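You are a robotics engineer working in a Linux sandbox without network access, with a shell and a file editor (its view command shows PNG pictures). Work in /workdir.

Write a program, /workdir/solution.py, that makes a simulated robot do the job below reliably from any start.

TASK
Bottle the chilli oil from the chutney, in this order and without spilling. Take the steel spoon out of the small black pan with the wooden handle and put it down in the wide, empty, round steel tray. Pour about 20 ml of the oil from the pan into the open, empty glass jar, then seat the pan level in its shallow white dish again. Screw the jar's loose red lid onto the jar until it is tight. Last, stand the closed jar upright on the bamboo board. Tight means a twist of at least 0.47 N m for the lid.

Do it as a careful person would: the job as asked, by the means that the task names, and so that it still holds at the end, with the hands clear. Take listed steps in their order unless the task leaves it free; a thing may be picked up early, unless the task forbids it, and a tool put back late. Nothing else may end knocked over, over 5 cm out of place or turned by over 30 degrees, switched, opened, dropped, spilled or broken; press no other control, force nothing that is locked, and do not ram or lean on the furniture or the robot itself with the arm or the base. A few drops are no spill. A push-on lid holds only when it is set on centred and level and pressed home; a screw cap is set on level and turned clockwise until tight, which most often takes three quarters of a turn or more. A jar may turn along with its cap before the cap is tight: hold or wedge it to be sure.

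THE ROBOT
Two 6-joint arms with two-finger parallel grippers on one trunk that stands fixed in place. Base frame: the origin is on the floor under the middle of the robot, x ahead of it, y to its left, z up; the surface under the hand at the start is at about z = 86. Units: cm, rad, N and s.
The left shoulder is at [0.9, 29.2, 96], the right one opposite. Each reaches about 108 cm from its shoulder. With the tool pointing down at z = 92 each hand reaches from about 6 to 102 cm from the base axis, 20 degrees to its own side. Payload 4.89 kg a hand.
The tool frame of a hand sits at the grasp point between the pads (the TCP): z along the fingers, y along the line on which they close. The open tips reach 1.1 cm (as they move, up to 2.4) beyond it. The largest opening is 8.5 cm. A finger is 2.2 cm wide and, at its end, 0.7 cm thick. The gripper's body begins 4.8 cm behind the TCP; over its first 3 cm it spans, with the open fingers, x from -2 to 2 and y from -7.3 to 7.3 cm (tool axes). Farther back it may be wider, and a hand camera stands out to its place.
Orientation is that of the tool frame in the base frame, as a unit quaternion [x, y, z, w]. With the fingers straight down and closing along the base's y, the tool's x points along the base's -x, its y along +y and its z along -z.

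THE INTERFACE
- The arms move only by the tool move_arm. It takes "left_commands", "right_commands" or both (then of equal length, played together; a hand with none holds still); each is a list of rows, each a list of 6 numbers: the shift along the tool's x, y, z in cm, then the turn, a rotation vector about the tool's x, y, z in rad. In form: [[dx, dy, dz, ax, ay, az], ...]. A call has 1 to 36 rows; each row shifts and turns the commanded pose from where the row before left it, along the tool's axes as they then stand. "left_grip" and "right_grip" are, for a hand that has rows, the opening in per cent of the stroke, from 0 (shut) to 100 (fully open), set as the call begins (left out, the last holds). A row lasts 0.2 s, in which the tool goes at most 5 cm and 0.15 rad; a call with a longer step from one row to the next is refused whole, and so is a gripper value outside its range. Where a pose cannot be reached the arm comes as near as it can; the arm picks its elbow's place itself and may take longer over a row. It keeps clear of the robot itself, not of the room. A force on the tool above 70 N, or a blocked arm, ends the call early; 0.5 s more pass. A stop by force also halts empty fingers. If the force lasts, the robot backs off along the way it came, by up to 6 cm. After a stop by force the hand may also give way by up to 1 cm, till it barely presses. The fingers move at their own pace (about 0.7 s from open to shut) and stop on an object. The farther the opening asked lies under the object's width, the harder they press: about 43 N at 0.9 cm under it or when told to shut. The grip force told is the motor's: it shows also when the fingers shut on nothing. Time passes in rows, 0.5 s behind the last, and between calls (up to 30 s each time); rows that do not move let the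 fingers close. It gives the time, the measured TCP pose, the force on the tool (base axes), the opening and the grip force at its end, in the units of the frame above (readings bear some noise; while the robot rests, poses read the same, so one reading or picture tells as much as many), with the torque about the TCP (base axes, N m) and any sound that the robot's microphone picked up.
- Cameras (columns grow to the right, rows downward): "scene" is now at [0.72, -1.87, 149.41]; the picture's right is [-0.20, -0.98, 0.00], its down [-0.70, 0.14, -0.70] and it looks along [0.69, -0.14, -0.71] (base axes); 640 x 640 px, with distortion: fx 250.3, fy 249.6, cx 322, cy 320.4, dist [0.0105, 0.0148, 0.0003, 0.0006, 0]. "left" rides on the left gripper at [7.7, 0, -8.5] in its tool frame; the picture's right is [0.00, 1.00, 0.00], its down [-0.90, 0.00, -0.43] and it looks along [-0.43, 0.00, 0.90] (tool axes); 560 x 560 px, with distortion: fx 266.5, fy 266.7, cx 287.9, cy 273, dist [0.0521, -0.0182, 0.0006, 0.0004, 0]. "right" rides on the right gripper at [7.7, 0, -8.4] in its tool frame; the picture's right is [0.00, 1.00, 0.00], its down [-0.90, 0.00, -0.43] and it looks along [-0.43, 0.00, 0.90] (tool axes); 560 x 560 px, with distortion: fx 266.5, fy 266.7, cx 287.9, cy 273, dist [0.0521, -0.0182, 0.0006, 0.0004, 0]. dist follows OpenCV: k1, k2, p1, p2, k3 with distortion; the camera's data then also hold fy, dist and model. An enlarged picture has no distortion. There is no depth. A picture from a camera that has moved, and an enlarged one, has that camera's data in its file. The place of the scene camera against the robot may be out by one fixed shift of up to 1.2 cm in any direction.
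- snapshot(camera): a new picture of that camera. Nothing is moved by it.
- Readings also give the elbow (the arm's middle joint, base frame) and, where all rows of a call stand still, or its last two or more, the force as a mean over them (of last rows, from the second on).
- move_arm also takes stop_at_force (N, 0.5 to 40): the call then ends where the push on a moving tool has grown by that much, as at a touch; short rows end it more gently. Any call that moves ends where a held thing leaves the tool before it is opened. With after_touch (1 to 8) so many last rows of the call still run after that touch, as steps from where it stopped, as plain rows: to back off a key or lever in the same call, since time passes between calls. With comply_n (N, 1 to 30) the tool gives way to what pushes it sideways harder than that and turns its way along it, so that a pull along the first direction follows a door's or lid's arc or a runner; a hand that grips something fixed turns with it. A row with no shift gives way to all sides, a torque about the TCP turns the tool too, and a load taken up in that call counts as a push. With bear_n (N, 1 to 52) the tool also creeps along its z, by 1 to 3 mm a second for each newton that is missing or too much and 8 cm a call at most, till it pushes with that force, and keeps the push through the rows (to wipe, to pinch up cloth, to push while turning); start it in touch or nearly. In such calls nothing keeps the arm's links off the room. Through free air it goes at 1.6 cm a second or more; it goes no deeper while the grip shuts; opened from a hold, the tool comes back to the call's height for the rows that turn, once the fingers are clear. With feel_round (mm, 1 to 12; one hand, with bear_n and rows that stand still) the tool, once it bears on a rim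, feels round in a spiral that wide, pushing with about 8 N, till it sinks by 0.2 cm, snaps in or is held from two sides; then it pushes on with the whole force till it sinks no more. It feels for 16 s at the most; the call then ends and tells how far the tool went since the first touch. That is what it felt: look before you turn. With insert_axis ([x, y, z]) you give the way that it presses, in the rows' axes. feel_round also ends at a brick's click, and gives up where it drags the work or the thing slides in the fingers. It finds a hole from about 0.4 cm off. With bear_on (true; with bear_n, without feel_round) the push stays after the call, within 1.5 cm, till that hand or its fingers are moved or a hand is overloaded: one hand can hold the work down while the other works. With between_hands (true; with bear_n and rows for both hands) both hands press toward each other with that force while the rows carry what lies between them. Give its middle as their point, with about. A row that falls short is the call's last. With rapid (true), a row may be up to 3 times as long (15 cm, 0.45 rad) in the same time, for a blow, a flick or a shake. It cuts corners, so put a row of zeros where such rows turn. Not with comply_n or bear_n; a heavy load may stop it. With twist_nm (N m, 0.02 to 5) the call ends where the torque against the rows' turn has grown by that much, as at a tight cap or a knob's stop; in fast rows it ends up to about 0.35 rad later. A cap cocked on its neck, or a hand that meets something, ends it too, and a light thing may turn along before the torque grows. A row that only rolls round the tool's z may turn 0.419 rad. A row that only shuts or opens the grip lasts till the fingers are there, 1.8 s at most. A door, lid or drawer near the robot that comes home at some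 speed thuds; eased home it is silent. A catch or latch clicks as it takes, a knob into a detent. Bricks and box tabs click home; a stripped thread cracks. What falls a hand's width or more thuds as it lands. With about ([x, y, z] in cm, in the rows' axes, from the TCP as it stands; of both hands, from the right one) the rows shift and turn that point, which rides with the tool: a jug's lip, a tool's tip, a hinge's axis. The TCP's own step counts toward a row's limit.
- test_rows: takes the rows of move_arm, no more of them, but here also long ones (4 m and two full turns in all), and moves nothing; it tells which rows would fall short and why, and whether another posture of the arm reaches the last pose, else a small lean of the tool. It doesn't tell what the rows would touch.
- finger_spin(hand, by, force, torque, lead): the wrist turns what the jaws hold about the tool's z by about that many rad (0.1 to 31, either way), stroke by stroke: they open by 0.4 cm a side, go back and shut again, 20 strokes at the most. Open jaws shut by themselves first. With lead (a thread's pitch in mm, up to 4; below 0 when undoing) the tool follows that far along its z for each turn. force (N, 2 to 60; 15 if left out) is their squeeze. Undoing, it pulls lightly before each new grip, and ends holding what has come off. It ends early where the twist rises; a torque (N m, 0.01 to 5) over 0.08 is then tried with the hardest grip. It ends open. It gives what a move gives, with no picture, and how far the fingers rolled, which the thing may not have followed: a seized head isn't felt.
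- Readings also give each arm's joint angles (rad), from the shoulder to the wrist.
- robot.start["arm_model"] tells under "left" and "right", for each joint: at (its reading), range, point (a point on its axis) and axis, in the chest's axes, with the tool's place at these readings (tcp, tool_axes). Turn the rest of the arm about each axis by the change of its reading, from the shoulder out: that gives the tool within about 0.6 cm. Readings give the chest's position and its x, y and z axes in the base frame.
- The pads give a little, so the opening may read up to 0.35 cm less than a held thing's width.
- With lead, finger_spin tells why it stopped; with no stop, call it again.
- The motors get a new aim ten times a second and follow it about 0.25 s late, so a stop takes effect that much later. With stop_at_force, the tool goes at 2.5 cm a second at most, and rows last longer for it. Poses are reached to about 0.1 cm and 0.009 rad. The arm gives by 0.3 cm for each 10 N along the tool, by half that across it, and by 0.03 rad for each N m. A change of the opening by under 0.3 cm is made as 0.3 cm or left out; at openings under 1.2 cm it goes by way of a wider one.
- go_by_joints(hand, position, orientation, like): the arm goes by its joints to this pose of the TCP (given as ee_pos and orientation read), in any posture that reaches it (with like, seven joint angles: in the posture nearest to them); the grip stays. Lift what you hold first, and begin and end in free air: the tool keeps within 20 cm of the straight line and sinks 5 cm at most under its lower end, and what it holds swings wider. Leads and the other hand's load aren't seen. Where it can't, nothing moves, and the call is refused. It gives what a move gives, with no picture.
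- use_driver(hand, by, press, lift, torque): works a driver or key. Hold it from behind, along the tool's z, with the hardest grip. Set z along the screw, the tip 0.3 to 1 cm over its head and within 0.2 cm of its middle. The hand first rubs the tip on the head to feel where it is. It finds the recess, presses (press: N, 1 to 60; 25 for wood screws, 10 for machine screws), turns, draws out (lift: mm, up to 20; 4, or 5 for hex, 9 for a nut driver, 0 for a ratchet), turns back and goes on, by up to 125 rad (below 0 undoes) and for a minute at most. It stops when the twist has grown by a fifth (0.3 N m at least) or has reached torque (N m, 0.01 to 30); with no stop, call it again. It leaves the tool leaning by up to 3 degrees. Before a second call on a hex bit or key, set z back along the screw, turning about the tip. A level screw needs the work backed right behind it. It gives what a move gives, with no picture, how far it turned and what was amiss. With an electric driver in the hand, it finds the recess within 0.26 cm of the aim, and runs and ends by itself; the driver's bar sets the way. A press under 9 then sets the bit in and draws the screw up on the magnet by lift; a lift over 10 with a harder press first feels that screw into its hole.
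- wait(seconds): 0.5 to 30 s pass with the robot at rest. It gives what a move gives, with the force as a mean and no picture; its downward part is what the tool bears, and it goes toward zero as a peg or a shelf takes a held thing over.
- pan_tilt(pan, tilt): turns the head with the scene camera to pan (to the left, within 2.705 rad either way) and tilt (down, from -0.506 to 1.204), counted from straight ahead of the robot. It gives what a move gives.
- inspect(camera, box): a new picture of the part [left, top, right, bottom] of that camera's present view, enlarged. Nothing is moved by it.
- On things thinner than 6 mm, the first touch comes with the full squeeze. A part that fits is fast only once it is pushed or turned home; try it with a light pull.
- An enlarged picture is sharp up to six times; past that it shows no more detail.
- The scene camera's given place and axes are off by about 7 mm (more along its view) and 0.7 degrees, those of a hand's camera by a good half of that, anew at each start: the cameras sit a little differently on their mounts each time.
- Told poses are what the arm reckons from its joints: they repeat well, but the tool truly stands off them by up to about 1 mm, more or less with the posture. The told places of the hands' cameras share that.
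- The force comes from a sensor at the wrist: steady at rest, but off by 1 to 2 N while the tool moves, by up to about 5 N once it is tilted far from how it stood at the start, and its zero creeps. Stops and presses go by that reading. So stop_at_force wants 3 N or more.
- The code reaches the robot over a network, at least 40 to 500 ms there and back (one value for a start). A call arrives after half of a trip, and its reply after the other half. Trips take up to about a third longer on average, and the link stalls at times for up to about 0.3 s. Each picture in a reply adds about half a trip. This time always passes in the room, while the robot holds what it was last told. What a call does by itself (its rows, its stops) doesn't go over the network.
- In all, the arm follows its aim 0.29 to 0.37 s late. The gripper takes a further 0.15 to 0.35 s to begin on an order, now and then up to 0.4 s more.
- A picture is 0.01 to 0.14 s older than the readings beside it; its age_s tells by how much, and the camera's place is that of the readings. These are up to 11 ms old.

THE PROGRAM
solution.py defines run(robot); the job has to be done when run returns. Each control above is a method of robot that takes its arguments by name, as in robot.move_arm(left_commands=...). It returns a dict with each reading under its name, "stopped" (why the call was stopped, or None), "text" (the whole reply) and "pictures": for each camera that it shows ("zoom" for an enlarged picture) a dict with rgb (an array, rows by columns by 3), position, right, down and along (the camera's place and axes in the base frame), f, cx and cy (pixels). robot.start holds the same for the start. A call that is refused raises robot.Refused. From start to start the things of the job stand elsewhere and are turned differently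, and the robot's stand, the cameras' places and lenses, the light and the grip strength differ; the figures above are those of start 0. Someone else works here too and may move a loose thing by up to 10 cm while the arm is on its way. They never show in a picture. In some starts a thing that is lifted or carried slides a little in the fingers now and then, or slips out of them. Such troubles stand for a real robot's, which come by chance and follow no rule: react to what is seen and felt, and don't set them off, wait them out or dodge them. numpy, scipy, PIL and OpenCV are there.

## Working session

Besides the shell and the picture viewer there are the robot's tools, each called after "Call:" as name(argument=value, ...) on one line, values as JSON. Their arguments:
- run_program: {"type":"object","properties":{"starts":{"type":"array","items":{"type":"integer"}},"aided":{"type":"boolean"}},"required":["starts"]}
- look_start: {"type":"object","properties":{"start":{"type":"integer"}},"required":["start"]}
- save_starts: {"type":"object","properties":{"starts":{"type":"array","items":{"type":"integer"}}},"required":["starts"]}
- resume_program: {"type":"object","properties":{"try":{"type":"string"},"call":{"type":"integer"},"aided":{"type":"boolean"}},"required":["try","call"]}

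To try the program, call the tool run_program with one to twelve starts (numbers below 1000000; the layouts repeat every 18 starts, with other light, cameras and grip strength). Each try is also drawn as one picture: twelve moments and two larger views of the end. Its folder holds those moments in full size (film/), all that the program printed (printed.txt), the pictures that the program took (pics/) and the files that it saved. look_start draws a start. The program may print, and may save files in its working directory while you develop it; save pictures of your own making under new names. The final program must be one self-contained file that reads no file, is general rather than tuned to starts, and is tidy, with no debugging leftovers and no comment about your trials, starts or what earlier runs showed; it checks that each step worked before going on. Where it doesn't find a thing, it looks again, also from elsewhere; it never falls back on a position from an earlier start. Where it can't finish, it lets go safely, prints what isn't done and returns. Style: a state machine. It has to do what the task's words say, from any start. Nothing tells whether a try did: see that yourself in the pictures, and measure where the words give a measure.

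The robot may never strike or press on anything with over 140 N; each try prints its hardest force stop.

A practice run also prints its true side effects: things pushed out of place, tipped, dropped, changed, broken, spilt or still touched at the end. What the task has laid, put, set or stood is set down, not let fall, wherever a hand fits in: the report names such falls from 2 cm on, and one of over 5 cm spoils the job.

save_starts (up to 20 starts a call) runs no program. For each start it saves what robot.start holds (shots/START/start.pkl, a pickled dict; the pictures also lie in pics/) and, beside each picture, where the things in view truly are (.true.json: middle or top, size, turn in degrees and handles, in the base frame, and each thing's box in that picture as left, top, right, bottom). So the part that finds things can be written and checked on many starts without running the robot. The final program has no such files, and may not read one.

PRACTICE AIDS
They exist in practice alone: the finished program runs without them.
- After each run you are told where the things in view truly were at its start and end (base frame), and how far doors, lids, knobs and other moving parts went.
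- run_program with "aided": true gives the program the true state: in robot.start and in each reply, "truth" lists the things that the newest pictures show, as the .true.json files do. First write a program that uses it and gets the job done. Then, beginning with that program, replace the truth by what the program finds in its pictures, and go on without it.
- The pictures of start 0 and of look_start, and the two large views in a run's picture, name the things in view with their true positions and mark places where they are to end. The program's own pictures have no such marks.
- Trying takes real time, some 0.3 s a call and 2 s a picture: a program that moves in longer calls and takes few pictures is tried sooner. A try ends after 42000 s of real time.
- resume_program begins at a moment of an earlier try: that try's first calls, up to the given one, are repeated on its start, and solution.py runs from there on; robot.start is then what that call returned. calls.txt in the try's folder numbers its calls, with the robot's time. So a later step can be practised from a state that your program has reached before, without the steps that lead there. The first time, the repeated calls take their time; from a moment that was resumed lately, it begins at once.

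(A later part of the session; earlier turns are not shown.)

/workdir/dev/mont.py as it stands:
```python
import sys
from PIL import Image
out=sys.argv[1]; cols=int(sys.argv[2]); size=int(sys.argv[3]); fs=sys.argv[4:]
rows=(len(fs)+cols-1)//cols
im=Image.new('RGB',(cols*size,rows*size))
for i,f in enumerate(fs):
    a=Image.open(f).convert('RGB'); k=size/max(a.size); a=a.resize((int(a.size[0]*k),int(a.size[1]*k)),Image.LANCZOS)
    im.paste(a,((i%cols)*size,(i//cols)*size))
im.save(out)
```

```bash
cd /workdir; cat dev/p3_job.py
```

```text
# ---------------------------------------------------------------- the job

# How a thing is found, the usual height of its top, and how its outline is fitted after that.
Kind = namedtuple("Kind", "find height outline freedom", defaults=(None, 2))
KINDS = {"jar": Kind(find_jar, RING_TOP, RING),
         "lid": Kind(find_lid, LID_LOOSE, LID, 3),
         "closed jar": Kind(find_lid, LID_SET, CAP, 3),
         "dish": Kind(find_dish, DISH_RIM, DISH),
         "pan": Kind(find_pan, PAN_RIM),
         "tray": Kind(find_tray, TRAY_RIM)}

SPOON_WIDTH, HANDLE_WIDTH, LID_WIDTH, JAR_WIDTH = (0.1, 2.0), (1.8, 3.0), (5.7, 6.4), (6.6, 7.4)
SPOON_PROFILE = [(3.5, -2.0, 0.35), (6.5, 0.1, 0.45), (9.2, 1.85, 0.7), (11.3, 2.9, 0.7)]
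SPOON_GRIP, SPOON_RISE = 9.2, 1.85       # from the middle of the pan's rim
SPOON_DIP, PADS = 58.0, 1.5              # the tool's dip on the leaning spoon; how far beyond the TCP it is held
# Where the spoon is held, from its middle; an opening so light that it does not flip; the dip that lays it down.
Pinch = namedtuple("Pinch", "reach opening dip")
AT_THE_END, AT_THE_ARCH = Pinch(5.0, 0.9, 45.0), Pinch(1.5, 0.35, 88.0)
HANDLE_GRIP, HANDLE_DIP = 12.7, 39.0     # held so, the handle's tail bears on the palm
LEAST_DIP = 21.0                         # flatter, the wrist would meet the counter
PAN_LIFT, PAN_ASIDE = 3.8, 15.0          # carried so high it just clears the dish; it waits so far from the jar
SAFE_TILT, MOST_TILT = 24.0, 85.0        # of the pan: nothing runs out yet; nothing is left to run out
LID_UNDER_TCP, LID_OPENING = 0.45, 7.4
LID_PINCH = 5.8                          # an opening so light that the lid can swivel between the pads
WRIST_SWING = 74.0                       # of one stroke on the lid, clear of the other hand
GIVE = 0.025                             # cm that the wrist gives way for each N while it screws

# The right arm works from above on the spoon, then turns its wrist over to work from the front.
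FROM_ABOVE = Pose(np.array([45.0, -32.0, 118.0]), aim(200))
FROM_FRONT = Pose(np.array([55.0, -32.0, 112.0]), aim(20, HANDLE_DIP))
FRONT_JOINTS = np.radians([-19, -4, 0, 101, -40, -61, -27])

GOALS = SPOON_LAID, OIL_POURED, PAN_SEATED, LID_SCREWED, JAR_STOOD = (
    "spoon in the tray", "about 20 ml of oil in the jar", "pan level in its dish", "lid tight", "jar on the board")
MOST_VISITS = 8


class Job:
    """The state machine. Each state is a method that gives the name of the next."""

    def __init__(self, robot):
        self.robot = robot
        readings = dict(robot.start)
        self.left = Hand(robot, "left", readings, Pose(np.array([36.0, 40.0, 118.0]), aim(120)))
        self.right = Hand(robot, "right", readings, FROM_ABOVE)
        self.places = {}          # the middle of each thing's top, as last seen
        self.done = set()
        self.pan_axes = None      # as last seen: x away from the handle, z out of the bowl
        self.spoon = None         # the azimuth in which the spoon's handle points
        self.pinch = None         # how the spoon is held
        self.heading = None       # of the right hand at its present work
        self.pan_in_hand = None   # the pan's pose in the right tool's axes
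        self.seat = None          # the pan's pose in its dish
        self.tilt = SAFE_TILT     # the most that the pan has been tilted
        self.oil = 0.0            # ml in the jar
        self.poured = False
        self.turned = 0.0         # how far the lid has been screwed on
        self.stand = None         # the jar's place on the board

    def run(self, state="survey"):
        """Step through the states. A state that meets trouble is entered anew."""
        visits, lost = Counter(), None
        while state != "end" and visits[state] < MOST_VISITS:
            visits[state] += 1
            print(f"{self.left.readings['t']:5.0f} s  {state}")
            try:
                if lost:
                    self.search(lost)
                    lost = None
                state = self.step(state)
            except (Trouble, self.robot.Refused) as trouble:
                print(f"         {trouble}")
                lost = trouble.name if isinstance(trouble, Lost) else None
        if state != "end":
            self.give_up()
        missing = [goal for goal in GOALS if goal not in self.done]
        print("Not done: " + "; ".join(missing) if missing else "The job is done.")

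    def step(self, state):
        self.left.call("wait", seconds=1.0)       # a state begins with what the jaws hold once all is at rest
        return getattr(self, state)()

    def give_up(self):
        for let_go in self.level_pan, self.left.put_back, self.release_jar, self.right.put_back:
            try:
                let_go()
            except (Trouble, self.robot.Refused) as trouble:
                print(f"         {trouble}")

    # ------------------------------------------------------------ finding things

    def search(self, *names):
        """Find things on the counter with the head's camera, the hands out of its way."""
        self.level_pan()
        self.left.withdraw()
        self.release_jar()
        self.right.withdraw()
        for pan in 0.0, 0.5, -0.5:
            self.robot.pan_tilt(pan=pan, tilt=0.8)
            view = View(self.robot.snapshot(camera="scene")["pictures"]["scene"])
            found = {name: KINDS[name].find(view, self.places[name], 25) if name in self.places
                     else KINDS[name].find(view, np.array([55, 0, KINDS[name].height]), 52) for name in names}
            self.places.update({name: place for name, place in found.items() if place is not None})
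            names = [name for name in names if found[name] is None]
            if not names:
                return
        raise Trouble(f"found no {' and no '.join(names)}")

    def spot(self, view, name):
        """Find a thing near its last place; gives how far from there it is."""
        kind, last = KINDS[name], self.places[name]
        place = kind.find(view, last, 14)
        if place is None:
            raise Lost(name)
        if name == "pan":
            place = self.measure_pan(view, place)
        elif kind.outline:
            fit = fit_outline(view, kind.outline, place)
            if kind.freedom > 2:
                fit = fit_outline(view, kind.outline, fit.centre, UP, kind.freedom, NARROW)
            if fit.share < 0.3:
                raise Lost(name)
            place = fit.centre
        self.places[name] = place
        return apart(place, last)

    def measure_pan(self, view, near):
        """Note how the pan lies, be it level or leaning any way; gives the middle of its rim."""
        guesses = [(near, unit(UP + lean)) for lean in (0, *0.45 * level(np.arange(0, 360, 90)))]
        azimuths = np.arange(0, 360, 0.25)
        if self.pan_axes is not None:
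            guesses.append((self.places["pan"], self.pan_axes[:, 2]))
            azimuths = self.handle + np.arange(-50, 50, 0.25)
        rim = max((fit_outline(view, PAN, *guess, 5, WIDE) for guess in guesses), key=lambda fit: fit.share)
        handle = find_handle(view, rim.centre, rim.normal, azimuths)
        if rim.share < 0.62 or handle is None:
            raise Lost("pan")
        self.pan_axes = axes(rim.normal, -handle)
        return rim.centre

    @property
    def handle(self):
        """The azimuth in which the pan's handle points."""
        return azimuth_of(-self.pan_axes[:, 0])

    def close_in(self, hand, name, hover, **options):
        """Go to hover(place) till a look from there shows the thing at that place; gives the view."""
        for _ in range(4):
            hand.travel(hover(self.places[name]), **options)
            view = hand.look()
            if self.spot(view, name) < 1.5:
                return view
        raise Trouble(f"the {name} does not stay put")

    def confirm(self, hand, name):
        """Take a last look at a thing before touching it; gives the view."""
        view = hand.look()
        if self.spot(view, name) > 1.5:
            raise Trouble(f"the {name} has moved")
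        return view

    def gap_to_pan(self, points):
        """How far these points are from the seated pan and its handle, seen from above."""
        off = (points - self.places["pan"]) * [1, 1, 0]
        along = np.clip(off @ level(self.handle), 0, HANDLE_END)
        return np.minimum(np.linalg.norm(off, axis=-1) - PAN_RADIUS,
                          np.linalg.norm(off - along[..., None] * level(self.handle), axis=-1) - HANDLE_RADIUS)

    def survey(self):
        self.search("pan", "jar", "lid", "tray")
        return "calibrate_left"

    def calibrate(self, hand, middle):
        """Learn how the camera sits on its mount by circling the jar."""
        self.close_in(hand, "jar", lambda jar: Pose(jar + UP * 20, aim(middle)))
        sightings = []
        for azimuth, height in (middle, 20), (middle - 90, 9), (middle, 9), (middle + 90, 9):
            hand.go(Pose(self.places["jar"] + UP * height, aim(azimuth)))
            view = hand.look()
            self.spot(view, "jar")
            close = hand.magnify(view, self.places["jar"], 5.0)
            sightings.append((View(close.picture), fit_outline(close, RING, self.places["jar"], freedom=3).centre))
        hand.go(Pose(self.places["jar"] + UP * 15, aim(middle)))
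        mount, misfit = solve_mount(sightings)
        if misfit > 0.25:
            raise Trouble("the views of the jar do not agree")
        hand.mount = mount

    def calibrate_left(self):
        self.calibrate(self.left, 120)
        self.left.withdraw()
        return "calibrate_right"

    def calibrate_right(self):
        self.calibrate(self.right, 205)
        return "take_spoon"

    # ------------------------------------------------------------ the spoon

    def spoon_grip(self, view):
        """The pose in which the jaws take the spoon that leans in the pan by its handle's edges, or None."""
        pan = self.places["pan"]
        azimuths = self.handle + np.arange(25, 335, 1.0)
        self.spoon, offset, contrast = find_spoke(view, pan, SPOON_PROFILE, azimuths, np.arange(-2, 2.1, 0.2))
        if contrast < 0.7:
            return None
        self.heading = self.spoon + 180
        point = pan + level(self.spoon) * SPOON_GRIP + level(self.spoon + 90) * offset + UP * SPOON_RISE
        straight = aim(self.heading, SPOON_DIP)
        outward = -np.sign(level(self.spoon + 90) @ (point - RIGHT_BASE))
        for lean in 0, 3, 6, 12:
            tool = turn(straight[:, 0], lean * outward) @ straight
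            grip = Pose(point - tool[:, 2] * PADS, tool)
            if self.right.can_go(shifted(grip, -7.5 * tool[:, 2]), grip, raised(grip, 8)):
                return grip
        raise Trouble("the spoon is out of reach")

    def take_spoon(self):
        hand = self.right
        if hand.holds(SPOON_WIDTH):
            return "lay_spoon"
        view = self.close_in(hand, "pan", lambda pan: Pose(pan + [-10, -4, 15], aim(200, 100)), opening=3.8)
        self.places.setdefault("spoon", self.places["pan"])
        grip = self.spoon_grip(view)
        if grip:
            hand.travel(shifted(grip, -7 * grip.axes[:, 2]))
            grip = self.spoon_grip(self.confirm(hand, "pan"))
        if not grip:
            return "look_for_spoon"
        hand.go(shifted(grip, -4.5 * grip.axes[:, 2]), pace=STEADY)
        hand.go(grip, pace=GENTLE, stop_at_force=6)
        self.pinch, self.places["spoon"] = AT_THE_END, grip.place
        hand.shut(self.pinch.opening)
        hand.go(raised(grip, 7), pace=GENTLE)
        return "lay_spoon"

    def lying_spoon(self, view, near, reach):
        """The spoon as it lies on the counter or the board, or None."""
        fits = [find_lying_spoon(view, at_height(near, surface + 0.8), reach) for surface in (COUNTER, BOARD_TOP)]
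        fit = max(fits, key=lambda fit: fit.score)
        bowl = fit.middle - level(fit.azimuth) * 5
        return fit if fit.score > 0.42 and apart(bowl, self.places["pan"]) > PAN_RADIUS else None

    def look_for_spoon(self):
        """Look round the place where the spoon left the hand, then along its way to the tray."""
        pan, tray = self.places["pan"], self.places["tray"]
        for near in self.places["spoon"], (2 * pan + tray) / 3, (pan + 2 * tray) / 3:
            self.right.travel(overhead(at_height(near, CLEAR), aim(200), 3), opening=3.0)
            fit = self.lying_spoon(self.right.look(), near, 15)
            if fit:
                self.places["spoon"], self.spoon = fit.middle, fit.azimuth
                return "pick_up_spoon"
        return "take_spoon"

    def pick_up_spoon(self):
        hand = self.right
        if hand.holds(SPOON_WIDTH):
            return "lay_spoon"
        self.heading = 110 + (self.spoon - 110) % 180
        hand.travel(overhead(self.places["spoon"], aim(self.heading), 11), opening=3.0)
        fit = self.lying_spoon(hand.look(), self.places["spoon"], 4)
        if not fit:
            return "look_for_spoon"
        self.spoon, self.pinch = fit.azimuth, AT_THE_ARCH
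        self.heading += wrapped(2 * (fit.azimuth - self.heading)) / 2
        above = Pose(at_height(fit.middle + level(self.spoon) * self.pinch.reach, BOARD_TOP + 4), aim(self.heading, 88))
        hand.go(raised(above, 6), pace=STEADY)
        hand.go(above, pace=GENTLE, stop_at_force=6)
        if not hand.lower(4.5, 4):
            raise Trouble("the fingers met nothing beside the spoon")
        hand.go(raised(hand.pose, 0.15), pace=CREEP)
        hand.shut(self.pinch.opening)
        hand.go(raised(hand.pose, 4), pace=GENTLE)
        return "lay_spoon"

    def lay_spoon(self):
        hand = self.right
        if not hand.holds(SPOON_WIDTH):
            self.places["spoon"] = hand.pose.place
            return "look_for_spoon"
        tool = aim(self.heading, self.pinch.dip)
        over = Pose(level(self.spoon) * self.pinch.reach - tool[:, 2] * PADS + UP * 5, tool)
        back = level(self.heading) * (90 - self.pinch.dip) / 4
        self.close_in(hand, "tray", lambda tray: overhead(tray - back, tool, 14.5), pace=STEADY)
        hand.go(shifted(over, self.places["tray"]), pace=STEADY)
        self.confirm(hand, "tray")
        if not hand.lower(6.5, 4):
            raise Trouble("the spoon did not meet the tray")
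        hand.open(3.0)
        hand.go(raised(hand.pose, 5), overhead(self.places["tray"], aim(self.heading), 14))
        view = hand.look()
        self.spot(view, "tray")
        if find_lying_spoon(view, at_height(self.places["tray"], COUNTER + 1), 3).score < 0.25:
            raise Trouble("the spoon is not in the tray")
        self.done.add(SPOON_LAID)
        return "turn_wrist"

    def turn_wrist(self):
        hand = self.right
        hand.withdraw()
        stopped = hand.call("go_by_joints", hand="right", position=FROM_FRONT.place.tolist(),
                            orientation=Rotation.from_matrix(FROM_FRONT.axes).as_quat().tolist(),
< truncated lines 305-448 >
...def gauge_oil(self, side, pause):
        self.left.call("wait", seconds=pause)
        jar = self.places["jar"]
        return oil_in_jar(self.left.magnify(side, at_height(jar, OIL_FLOOR + 1), 4.5), jar)

    def pour(self):
        """Tilt the pan by small steps till the level in the jar has risen enough."""
        if not self.holds_pan:
            return "take_pan"
        self.move_pan(self.tipped(0).place)
        self.watch_pan()
        side = self.left.look()
        self.tip_to(SAFE_TILT, STEADY)
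        while self.oil < OIL_WANTED - 0.7 and self.tilt < MOST_TILT:
            if not self.jar_stays():
                return "watch_jar"
            self.tilt += np.clip((OIL_WANTED + 1 - self.oil) / 4.5, 0.8, 3.0 if self.oil else 3.5)
            self.tip_to(self.tilt, GENTLE)
            for _ in range(4):
                before, self.oil = self.oil, max(self.oil, self.gauge_oil(side, 1.5))
                if self.oil < before + 0.8 or self.oil >= OIL_WANTED - 0.7:
                    break
        self.tip_to(self.tilt - 15, STEADY)
        readings = [self.gauge_oil(side, pause) for pause in (2.5, 0.5)]
        self.tip_to(0, STEADY)
        self.oil = np.median(readings + [self.gauge_oil(side, 0.5)])
        print(f"         {self.oil:.0f} ml of oil are in the jar")
        if self.oil < OIL_WANTED - OIL_LEEWAY and self.tilt < MOST_TILT:
            return "pour"
        self.poured = True
        if abs(self.oil - OIL_WANTED) <= 2 * OIL_LEEWAY:
            self.done.add(OIL_POURED)
        return "seat_pan"

    def seat_pan(self):
        hand = self.right
        if not self.holds_pan:
            return "take_pan"
        if apart(self.pan.place, self.places["jar"]) < PAN_ASIDE - 3:
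            self.move_pan_aside()
        self.left.withdraw()
        if apart(self.pan.place, self.seat.place) > PAN_ASIDE:
            self.move_pan(self.seat.place + level(azimuth_of(self.pan.place - self.seat.place)) * PAN_ASIDE)
        self.watch_pan()
        self.move_pan(self.seat.place)
        dish = fit_outline(self.watch_pan(), DISH, self.places["dish"], spans=(1.2, 0.6, 0.3, 0.2))
        if dish.share < 0.15 or apart(dish.centre, self.places["dish"]) > 1.2:
            return "find_dish"
        self.carry_pan(raised(self.seat, 2), pace=GENTLE)
        hand.lower(2.1, 9)
        if self.pan.place[2] > self.seat.place[2] + 0.5:
            return "find_dish"
        hand.open(4.7)
        self.pan_in_hand = None
        return "check_pan"

    def find_dish(self):
        if not self.holds_pan:
            return "take_pan"
        self.move_pan_aside()
        self.close_in(self.left, "dish", lambda dish: Pose(dish + level(150) * 9 + UP * 15, aim(150, 105)))
        self.seat = Pose(at_height(self.places["dish"], max(self.seat.place[2], PAN_RIM)), self.seat.axes)
        return "seat_pan"

    def check_pan(self):
        self.places["pan"], self.pan_axes = self.seat
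        self.right.travel(self.handle_grip(9), pace=STEADY)
        self.spot(self.right.look(), "pan")
        rim = self.places["pan"]
        if tilt_of(self.pan_axes[:, 2]) > 3.5 or apart(rim, self.places["dish"]) > 1.5 or rim[2] > PAN_RIM + 0.7:
            return "take_pan"
        self.done.add(PAN_SEATED)
        self.right.withdraw()
        return "choose_stand"

    # ------------------------------------------------------------ the lid

    def choose_stand(self):
        for offset in [-10, 16, 20], [-14, 6, 24]:
            self.left.travel(Pose(self.places["pan"] + offset, aim(140)))
            self.stand = find_stand(self.left.look(), at_height(self.places["pan"], BOARD_TOP), self.gap_to_pan)
            if self.stand is not None:
                return "stand_jar" if LID_SCREWED in self.done else "take_lid"
        raise Trouble("no free spot on the board is in sight")

    def lift_by_top(self, name, azimuth):
        """Take the lid from above, be it loose or on the jar, and lift it a little."""
        hand, tool = self.left, aim(azimuth)
        self.close_in(hand, name, lambda top: overhead(top, tool, 12), opening=STROKE)
        hand.go(Pose(self.places[name] + UP * 10, tool), Pose(self.places[name] + UP * 3.5, tool))
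        self.confirm(hand, name)
        grip = at_least(Pose(self.places[name] + UP * LID_UNDER_TCP, tool), LID_LOOSE + LID_UNDER_TCP)
        hand.go(grip, pace=GENTLE, stop_at_force=6)
        hand.shut()
        hand.go(raised(grip, 2.5), pace=GENTLE)

    def take_lid(self):
        hand = self.left
        if not hand.holds(LID_WIDTH):
            self.close_in(hand, "lid", lambda lid: overhead(lid, aim(180), 13), opening=STROKE)
            self.places.setdefault("lid's home", self.places["lid"])
            to_jar = self.places["jar"] - self.places["lid"]
            beside_jar = 4 < np.linalg.norm(to_jar[:2]) < 13
            self.lift_by_top("lid", 110 + (azimuth_of(to_jar) - 110) % 180 if beside_jar else 180)
        return "turn_lid_over" if shows_hollow(hand.look(), hand.pose.place - UP * LID_UNDER_TCP) else "set_lid"

    def lower_lid(self):
        if not self.left.lower(1.8, 4):
            raise Trouble("the lid did not meet the counter")

    def turn_lid_over(self):
        """Lay an upturned lid where it first lay. Take it from the side, swing it up and roll it over its rim."""
        hand, jar, home = self.left, self.places["jar"], self.places["lid's home"]
        if not hand.holds(LID_WIDTH) or tilt_of(-hand.pose.axes[:, 2]) > 10:
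            self.places["lid"] = at_height(hand.pose.place, LID_LOOSE)
            hand.put_back()
            return "take_lid"
        away = azimuth_of(home - jar)
        heading = 100 + (away - 10) % 180
        spot = self.places["lid"] = at_height(jar + level(away) * max(apart(home, jar), 14), LID_LOOSE)
        hand.travel(Pose(spot + UP * (LID_UNDER_TCP + 1), aim(heading)), pace=STEADY)
        self.lower_lid()
        hand.open(LID_OPENING)
        flat, steep = (Pose(spot - tool[:, 2] * 1.15, tool) for tool in (aim(heading, 32), aim(heading, 135)))
        hand.go(raised(hand.pose, 1), raised(flat, 1), pace=STEADY)
        hand.go(flat, pace=GENTLE, stop_at_force=6)
        hand.shut(LID_PINCH)
        hand.go(raised(flat, 3), raised(steep, 3), raised(steep, 2.5), pace=STEADY)
        self.lower_lid()
        hand.play(hand.rows([shifted(hand.pose, level(heading) * 2.0 - UP * 1.1)], CREEP), stop_at_force=30)
        hand.open()
        return "take_lid"

    def set_lid(self):
        hand = self.left
        if not hand.holds(LID_WIDTH):
            return "check_lid"
        tool = aim(azimuth_of(hand.taken.axes[:, 0]))
        view = self.close_in(hand, "jar", lambda jar: overhead(jar, tool, 6), pace=STEADY)
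        lid = fit_outline(view, LID, hand.pose.place - UP * LID_UNDER_TCP, freedom=5)
        if lid.share < 0.6:
            raise Trouble("the lid is not firm in the hand")
        straighten = upright(lid.normal if tilt_of(lid.normal) > 2.5 else UP)
        held = Pose(straighten @ (hand.pose.place - lid.centre), straighten @ tool)
        neck = at_height(self.places["jar"], LID_SET)
        hand.go(shifted(held, neck + UP * 3), pace=STEADY)
        lid = fit_outline(hand.look(), LID, hand.pose.place - held.place, freedom=3)
        held = Pose(hand.pose.place - lid.centre, held.axes)
        hand.go(shifted(held, neck + UP * 1.5), pace=GENTLE)
        hand.lower(2.3, 5)
        if hand.pose.place[2] - held.place[2] > LID_SET + 0.55:
            hand.play([[0.0] * 6], bear_n=6, feel_round=3)
        if abs(hand.pose.place[2] - held.place[2] - LID_SET) > 0.55:
            raise Trouble("the lid did not slip over the jar's neck")
        hand.open(LID_OPENING)
        return "check_lid"

    def check_lid(self):
        """See whether the lid sits level on the jar, askew on it, or has fallen."""
        hand, neck = self.left, at_height(self.places["jar"], LID_SET)
        self.places["lid"] = at_height(hand.pose.place, LID_LOOSE)
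        hand.travel(overhead(neck, aim(azimuth_of(hand.pose.axes[:, 0])), 6), opening=STROKE)
        view = hand.look()
        top = find_lid(view, neck, 3)
        fit = top is not None and fit_outline(view, LID, top, freedom=3)
        if not fit or fit.share < 0.4 or fit.centre[2] < JAR_MOUTH - 0.5:
            return "take_lid"
        self.places["lid"] = self.places["closed jar"] = fit.centre
        if apart(fit.centre, neck) > 0.8 or fit.centre[2] > LID_SET + 0.5:
            return "take_lid"
        self.turned = 0.0
        return "hold_jar"

    def jar_grip(self, jar, height=0.0):
        """The right hand's pose round the jar, or this much higher on the way there."""
        return Pose(at_height(jar, COUNTER + 4.35 + height) - level(self.heading) * (0.4 + height / 3),
                    aim(self.heading, 19))

    def hold_jar(self):
        hand = self.right
        self.left.withdraw()
        self.heading = azimuth_of(self.places["closed jar"] - RIGHT_BASE)
        self.close_in(hand, "closed jar", lambda jar: self.jar_grip(jar, 12), opening=STROKE)
        hand.go(self.jar_grip(self.places["closed jar"], 7), pace=STEADY)
        self.confirm(hand, "closed jar")
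        jar = self.places["closed jar"]
        hand.go(self.jar_grip(jar, 6), self.jar_grip(jar), pace=GENTLE, stop_at_force=5)
        hand.shut()
        if not hand.holds(JAR_WIDTH):
            raise Trouble("the jar is not in the hand")
        self.places["jar"] = at_height(jar, RING_TOP)
        return "screw_lid"

    def release_jar(self):
        if self.right.holds(JAR_WIDTH):
            self.right.open()
            self.right.go(shifted(self.right.pose, UP * 2 - level(self.heading) * 8), pace=STEADY)
            self.right.withdraw()

    def grip_lid(self, axis, way):
        """Take a new grip on the jar's lid, for a stroke to the right (1) or to the left (-1)."""
        hand = self.left
        grip = Pose(at_height(axis, LID_SET + 0.3), aim(self.heading + way * WRIST_SWING / 2))
        if hand.holds():
            hand.open(LID_OPENING)
        hand.go(grip)
        hand.go(grip, pace=GENTLE)        # opening jaws let the wrist yield, so the first try falls aside
        hand.shut()
        if not hand.holds(LID_WIDTH):
            raise Trouble("the lid is not in the hand")

    def turn_lid(self, angle, **options):
        """Turn the lid along its thread; gives whether the turn was stopped."""
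        hand, count = self.left, int(abs(angle) / 3) + 1
        start = hand.pose
        stopped = hand.play([[0, 0, THREAD_PITCH * angle / 360 / count, 0, 0, np.radians(angle) / count]] * count,
                            **options)
        self.turned += np.degrees(turn_between(start, hand.pose)[2])
        return bool(stopped)

    def screw_lid(self):
        hand = self.left
        if not self.right.holds(JAR_WIDTH):
            return "hold_jar"
        if hand.holds():
            hand.open(LID_OPENING)
        tool = aim(self.heading + WRIST_SWING / 2)
        self.close_in(hand, "closed jar", lambda top: Pose(top + UP * 4, tool), opening=LID_OPENING)
        axis, unloaded = self.places["closed jar"].copy(), hand.read("force")
        hand.go(Pose(axis + UP * 0.6, tool), pace=GENTLE, stop_at_force=6)
        snug = False
        while not snug and self.turned < 720:
            self.grip_lid(axis, 1)
            snug = self.turn_lid(WRIST_SWING, twist_nm=TWIST_SNUG)
            axis += GIVE * (hand.read("force") - unloaded) * (not snug)
        self.places["closed jar"] = at_height(axis, LID_TIGHT)
        if snug and self.turned > 120:
            return "tighten_lid"
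        return "unscrew_lid"

    def unscrew_lid(self):
        """The lid jams early or never bites, so it has to be set anew."""
        self.turned = min(self.turned, 120)
        while self.turned > -30:
            self.grip_lid(self.places["closed jar"], -1)
            if self.turn_lid(-WRIST_SWING):
                raise Trouble("the lid does not turn back")
        self.left.open(LID_OPENING)
        self.release_jar()
        self.places["lid"] = at_height(self.places["closed jar"], LID_SET)
        return "take_lid"

    def tighten_lid(self):
        """Go on by small steps till the twist, read at rest, is well over what is asked."""
        hand = self.left
        self.grip_lid(self.places["closed jar"], 1)
        slack, twists = hand.read("ft_torque")[2], [0.0]
        while max(twists) < TWIST_WANTED and len(twists) < 20 and len(twists) - np.argmax(twists) < 5:
            self.turn_lid(2.0)
            twists.append(hand.read("ft_torque")[2] - slack)
        print(f"         the lid took {max(twists):.2f} N m after {self.turned:.0f} degrees")
        if max(twists) < TWIST_ENOUGH:
            raise Trouble("the lid is not tight yet")
        self.done.add(LID_SCREWED)
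        return "stand_jar"

    # ------------------------------------------------------------ the closed jar

    def way_to_stand(self, jar):
        """The shortest way with one corner that keeps the jar clear of the pan; gives the corner."""
        corners = (jar + self.stand) / 2 + np.arange(0, 25, 2.0)[:, None, None] * level(np.arange(0, 360, 30))
        shares = np.linspace(0, 1, 20)[:, None]
        for corner in corners.reshape(-1, 3):
            way = np.r_[jar + shares * (corner - jar), corner + shares * (self.stand - corner)]
            if self.gap_to_pan(way).min() > min(JAR_RADIUS + 3, self.gap_to_pan(jar) - 0.1):
                return corner
        raise Trouble("there is no way round the pan")

    def stand_jar(self):
        hand = self.left
        self.release_jar()
        if not hand.holds(LID_WIDTH):
            return "check_jar"
        on_board = LID_TIGHT + BOARD_TOP - COUNTER + 0.55
        start = at_least(hand.pose, on_board + 1.2)
        hand.go(start, pace=GENTLE)
        corner = self.way_to_stand(start.place)
        hand.go(*[Pose(at_height(point, start.place[2]), start.axes) for point in (corner, self.stand)], pace=STEADY)
        if not hand.lower(start.place[2] - on_board + 1.0, 4):
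            raise Trouble("the jar did not meet the board")
        hand.open()
        return "check_jar"

    def check_jar(self):
        """See whether the closed jar stands on the board, and take it up again if it does not."""
        hand = self.left
        if not hand.holds(LID_WIDTH):
            on_board = LID_TIGHT + BOARD_TOP - COUNTER
            self.places["closed jar"] = at_height(hand.pose.place, on_board)
            azimuth = azimuth_of(hand.pose.axes[:, 0])
            self.close_in(hand, "closed jar", lambda top: overhead(top, aim(azimuth), 7), opening=STROKE)
            top = self.places["closed jar"]
            if apart(top, self.stand) < 2.5 and abs(top[2] - on_board) < 0.7:
                self.done.add(JAR_STOOD)
                hand.withdraw()
                return "end"
            self.lift_by_top("closed jar", azimuth)
        return "stand_jar"


def run(robot):
    Job(robot).run()
```

```bash
cd /workdir; sed -n 300,452p dev/p3_job.py
```

```text
    def turn_wrist(self):
        hand = self.right
        hand.withdraw()
        stopped = hand.call("go_by_joints", hand="right", position=FROM_FRONT.place.tolist(),
                            orientation=Rotation.from_matrix(FROM_FRONT.axes).as_quat().tolist(),
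                            like=FRONT_JOINTS.tolist())
        if stopped:
            raise Trouble(f"the right hand stopped: {stopped}")
        hand.rest = FROM_FRONT
        return "take_pan"

    # ------------------------------------------------------------ the pan

    def handle_grip(self, height=0.0):
        """The right hand's pose on the handle of the pan as last seen, or this much higher."""
        slope = 90 - tilt_of(self.pan_axes[:, 0])
        tool = aim(self.handle + 180, max(HANDLE_DIP - slope, LEAST_DIP))
        handle = self.places["pan"] - self.pan_axes @ [HANDLE_GRIP, 0, HANDLE_DROP]
        return Pose(handle + tool[:, 2] + UP * height, tool)

    def handle_view(self, pan):
        """A pose from which no finger hides the handle, as far back as the arm goes."""
        poses = [Pose(at_height(pan, CLEAR + 1) + level(self.handle) * back, aim(self.handle + 180, HANDLE_DIP))
                 for back in (22, 17, 12)]
        return next((pose for pose in poses if self.right.can_go(*self.right.way_to(pose))), poses[-1])

    @property
    def holds_pan(self):
        return self.pan_in_hand is not None and self.right.holds(HANDLE_WIDTH)

    @property
    def pan(self):
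        """The held pan's pose: the middle of its rim, x away from the handle, z out of the bowl."""
        tool = self.right.pose
        return Pose(tool.place + tool.axes @ self.pan_in_hand.place, tool.axes @ self.pan_in_hand.axes)

    def tool_for(self, pan):
        tool = pan.axes @ self.pan_in_hand.axes.T
        return Pose(pan.place - tool @ self.pan_in_hand.place, tool)

    def note_pan(self, centre, normal):
        tool = self.right.pose
        self.pan_in_hand = Pose((centre - tool.place) @ tool.axes, tool.axes.T @ axes(normal, centre - tool.place))

    def watch_pan(self):
        """Measure how the pan lies in the hand; gives the view."""
        view, pan = self.right.look(), self.pan
        fit = fit_outline(view, PAN, pan.place, pan.axes[:, 2], 5, WIDE)
        if fit.share < 0.6 or not self.holds_pan:
            raise Trouble("the pan is not firm in the hand")
        self.note_pan(fit.centre, fit.normal)
        return view

    def carry_pan(self, *poses, pace=STEADY, **options):
        self.right.go(*[self.tool_for(pose) for pose in poses], pace=pace, **options)

    def level_pan(self):
        if self.holds_pan and tilt_of(self.pan.axes[:, 2]) > 15:
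            self.tip_to(0, STEADY)

    def move_pan(self, goal):
        """Carry the pan level to this place: low, so that a slip does little harm, and up only near the jar.

        It takes the pour's heading as soon as it leaves the dish, which swings the hand clear of the jar.
        """
        self.level_pan()
        start, jar, seated = self.pan.place, self.places["jar"], azimuth_of(self.seat.axes[:, 0])
        heights, poses = [self.tipped(0).place[2], self.seat.place[2] + PAN_LIFT], []
        for place in np.linspace(start, goal, int(apart(start, goal) / 1.9) + 2):
            most = 2 * apart(place, self.seat.place)
            ahead = level(seated + np.clip(wrapped(self.heading - seated), -most, most))
            gap = min(apart(place, jar), apart(place - ahead * HANDLE_GRIP, jar) + 3)
            poses.append(Pose(at_height(place, np.interp(gap, [10, 13], heights)), axes(UP, ahead)))
        self.carry_pan(*poses)

    def move_pan_aside(self):
        self.move_pan(self.places["jar"] + level(self.heading - 90) * PAN_ASIDE)

    def take_pan(self):
        hand = self.right
        if not self.holds_pan:
            if self.pan_in_hand is not None:
                self.places["pan"], self.pan_axes = at_height(self.pan.place, PAN_FALLEN), self.pan.axes
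                self.pan_in_hand = None
                self.left.withdraw()
            self.close_in(hand, "pan", self.handle_view, opening=4.7)
            hand.go(at_least(self.handle_grip(), CLEAR - 1), self.handle_grip(5), pace=STEADY)
            self.confirm(hand, "pan")
            lying = Pose(self.places["pan"], axes(UP, -level(self.handle)))
            if self.seat is None:
                self.seat, self.places["dish"] = lying, at_height(lying.place, DISH_RIM)
            hand.go(self.handle_grip(3.5), self.handle_grip(), pace=GENTLE, stop_at_force=8)
            hand.shut()
            self.note_pan(lying.place, self.pan_axes[:, 2])
            self.watch_pan()
            for height in 1.5, PAN_LIFT:
                self.carry_pan(raised(lying, height), pace=GENTLE)
                self.watch_pan()
        return "seat_pan" if self.poured else "watch_jar"

    def side_view(self, jar, azimuth):
        """The left hand's pose with its camera low beside the jar."""
        tool = aim(azimuth, 130)
        return Pose(at_height(jar, COUNTER + 6.5) + level(azimuth) * 21 - tool @ LENS, tool)

    def watch_jar(self):
        """Bring the pan to the jar's right, then the left camera low to its left."""
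        hand = self.left
        if not self.holds_pan:
            return "take_pan"
        self.level_pan()
        if apart(self.pan.place, self.places["jar"]) < PAN_RADIUS + JAR_RADIUS:
            self.carry_pan(shifted(self.pan, level(self.heading - 90) * 9))
        self.close_in(hand, "jar", lambda jar: Pose(jar + level(90) * 14 + UP * 16, aim(90, 112)))
        self.heading = azimuth_of(self.places["jar"] - RIGHT_BASE) + 5
        self.move_pan_aside()
        self.watch_pan()
        self.confirm(hand, "jar")
        jar = self.places["jar"]
        for azimuth in 80, 60, 100, 40, 120:
            pose = self.side_view(jar, azimuth)
            if apart(jar + level(azimuth) * 6, self.places["lid"]) > 6 and hand.can_go(*hand.way_to(pose)):
                hand.go(at_least(pose, CLEAR), raised(pose, 4))
                hand.go(pose, pace=GENTLE, stop_at_force=6)
                return "pour"
        raise Trouble("there is no view of the jar from the side")

    def tipped(self, tilt):
        """The pan's pose at this tilt, its lip a little past the jar's middle and its belly just clear."""
        pan = turn(level(self.heading), -tilt) @ axes(UP, level(self.heading))
        belly = (PAN_BELLY @ [np.cos(np.radians(tilt)), -np.sin(np.radians(tilt))]).max()
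        height = JAR_MOUTH + max(belly, 0.3) + 0.5 + 0.04 * max(35 - tilt, 0)
        lip = at_height(self.places["jar"], height) + level(self.heading + 90) * 0.7
        return Pose(lip - pan[:, 1] * (PAN_RADIUS + 0.1), pan)

    def tip_to(self, tilt, pace):
        now = tilt_of(self.pan.axes[:, 2])
        tilts = np.linspace(now, tilt, int(abs(tilt - now) / 6) + 2)[1:]
        self.carry_pan(*[self.tipped(t) for t in tilts], pace=pace)

    def jar_stays(self):
        """Whether the right camera still shows the jar under the pan."""
        fit = fit_outline(self.watch_pan(), RING, self.places["jar"], spans=(0.6, 0.3, 0.15))
        if fit.share < 0.35 or apart(fit.centre, self.places["jar"]) > 0.8:
            return False
        self.places["jar"] = fit.centre
        return True

    def gauge_oil(self, side, pause):
        self.left.call("wait", seconds=pause)
        jar = self.places["jar"]
        return oil_in_jar(self.left.magnify(side, at_height(jar, OIL_FLOOR + 1), 4.5), jar)
```

```bash
cd /workdir; cat dev/p2_motion.py; cd runs/033_start18; python3 ../../dev/mont.py /tmp/m1.png 4 400 pics/074_right.png pics/076_right.png pics/081_right.png pics/083_right.png pics/115_left.png pics/118_left.png pics/126_left.png pics/129_left.png pics/133_left.png pics/141_left.png pics/117_right.png pics/132_right.png
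```

```text
# ---------------------------------------------------------------- the hands

Pose = namedtuple("Pose", "place axes")
Pace = namedtuple("Pace", "shift turn")          # cm and rad for each row
BRISK, STEADY, GENTLE, CREEP = Pace(4.0, 0.13), Pace(2.0, 0.06), Pace(0.8, 0.03), Pace(0.2, 0.02)

STROKE = 8.5                                     # the jaws' largest opening
LENS = np.array([7.7, 0.0, -8.45])               # the hand camera in the tool's axes
CLEAR = COUNTER + 16.0                           # a TCP this high passes over the things of the job


class Trouble(Exception):
    """A step did not go as it should."""


class Lost(Trouble):
    """A thing is not where it was last seen."""

    def __init__(self, name):
        super().__init__(f"the {name} is not in sight")
        self.name = name


def aim(heading, dip=90.0):
    """Tool axes with the fingers this far below the heading, and the camera above or ahead of them."""
    cos, sin = np.cos(np.radians(dip)), np.sin(np.radians(dip))
    return axes(level(heading) * cos - UP * sin, level(heading) * sin + UP * cos)


def shifted(pose, by):
    return Pose(pose.place + by, pose.axes)


def raised(pose, by):
    return shifted(pose, UP * by)


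def overhead(point, tool, height):
    """The pose with the camera straight above this point, and the TCP this much higher than it."""
    return Pose(point + UP * height - tool @ LENS * [1, 1, 0], tool)


def at_least(pose, z):
    return raised(pose, max(z - pose.place[2], 0))


def turn_between(a, b):
    """The rotation vector from one pose's axes to another's, in the first one's axes."""
    return Rotation.from_matrix(a.axes.T @ b.axes).as_rotvec()


class Hand:
    """One arm with its gripper and camera. Both hands share the newest readings."""

    def __init__(self, robot, side, readings, rest):
        self.robot, self.side, self.readings, self.rest = robot, side, readings, rest
        self.mount = np.zeros(6)
        self.taken = None         # the pose in which the jaws last took something

    def call(self, control, **arguments):
        """Use one of the robot's controls; gives why it stopped early, or None."""
        self.readings.update(getattr(self.robot, control)(**arguments))
        return self.readings["stopped"]

    def read(self, name):
        return np.array(self.readings[f"{self.side}_{name}"])

    @property
    def pose(self):
        return Pose(self.read("ee_pos"), Rotation.from_quat(self.read("orientation")).as_matrix())

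    def holds(self, widths=(0.1, STROKE)):
        """Whether the jaws press on something of a width in this range."""
        return widths[0] < self.read("width") < widths[1] and self.read("grasp_force") > 8

    def rows(self, poses, pace):
        rows, start = [], self.pose
        for end in poses:
            shift, swing = end.place - start.place, turn_between(start, end)
            count = int(max(np.linalg.norm(shift) / pace.shift, np.linalg.norm(swing) / pace.turn)) + 1
            for i in range(count):
                now = start.axes @ Rotation.from_rotvec(swing * i / count).as_matrix()
                rows.append((np.r_[shift @ now, swing] / count).tolist())
            start = end
        return rows

    def play(self, rows, opening=None, **options):
        """Run rows, with the opening in cm; gives why they stopped early, or None."""
        if opening is not None:
            options[f"{self.side}_grip"] = float(np.clip(100 * opening / STROKE, 0, 100))
        for first in range(0, len(rows), 36):
            stopped = self.call("move_arm", **{f"{self.side}_commands": rows[first:first + 36]}, **options)
            if stopped:
                return stopped
        return None

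    def go(self, *poses, pace=BRISK, **options):
        """Go through these poses in straight lines and make sure of the last."""
        stopped = self.play(self.rows(poses, pace), **options)
        if stopped:
            raise Trouble(f"the {self.side} hand stopped: {stopped}")
        if (np.linalg.norm(self.pose.place - poses[-1].place) > 0.8
                or np.linalg.norm(turn_between(self.pose, poses[-1])) > 0.06):
            raise Trouble(f"the {self.side} hand fell short")

    def way_to(self, pose):
        """The way up, over the things and down."""
        if np.linalg.norm(pose.place - self.pose.place) < 2.5:
            return [pose]
        return [at_least(self.pose, CLEAR), at_least(pose, CLEAR), pose]

    def travel(self, pose, **options):
        way = self.way_to(pose)
        if not self.can_go(*way):
            raise Trouble(f"the {self.side} hand cannot reach there")
        self.go(*way, **options)

    def can_go(self, *poses):
        answer = self.robot.test_rows(**{f"{self.side}_commands": self.rows(poses, Pace(100.0, 1.0))})
        return "every row is in reach" in answer["text"]

    def lower(self, depth, force):
        """Sink till the hand feels this force; gives whether it did."""
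        stopped = self.play(self.rows([raised(self.pose, -depth)], CREEP), stop_at_force=force)
        if stopped and "force" not in stopped:
            raise Trouble(f"the {self.side} hand stopped: {stopped}")
        return bool(stopped)

    def open(self, opening=STROKE):
        self.play([[0.0] * 6], opening)

    def shut(self, opening=0.0):
        self.play([[0.0] * 6], opening)
        self.taken = self.pose

    def withdraw(self):
        self.travel(self.rest, pace=STEADY if self.holds() else BRISK)

    def put_back(self):
        """Set what the jaws hold down where they took it, let go and leave."""
        if self.holds():
            if np.linalg.norm(self.pose.place - self.taken.place) > 1.0:
                self.travel(raised(self.taken, 1.5), pace=STEADY)
                self.lower(2.0, 5)
            self.open(self.read("width") + 2)
        self.withdraw()

    def look(self):
        return View(self.robot.snapshot(camera=self.side)["pictures"][self.side], self.mount)

    def magnify(self, view, point, half):
        """An enlarged picture of what lies round this point in the present view."""
        half = min(half * view.scale(point), view.size / 2 - 1)
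        middle = np.clip(view.project(point), half, view.size - 1 - half)
        box = [int(side) for side in (*(middle - half), *(middle + half))]
        return View(self.robot.inspect(camera=self.side, box=box)["pictures"]["zoom"], self.mount)
```

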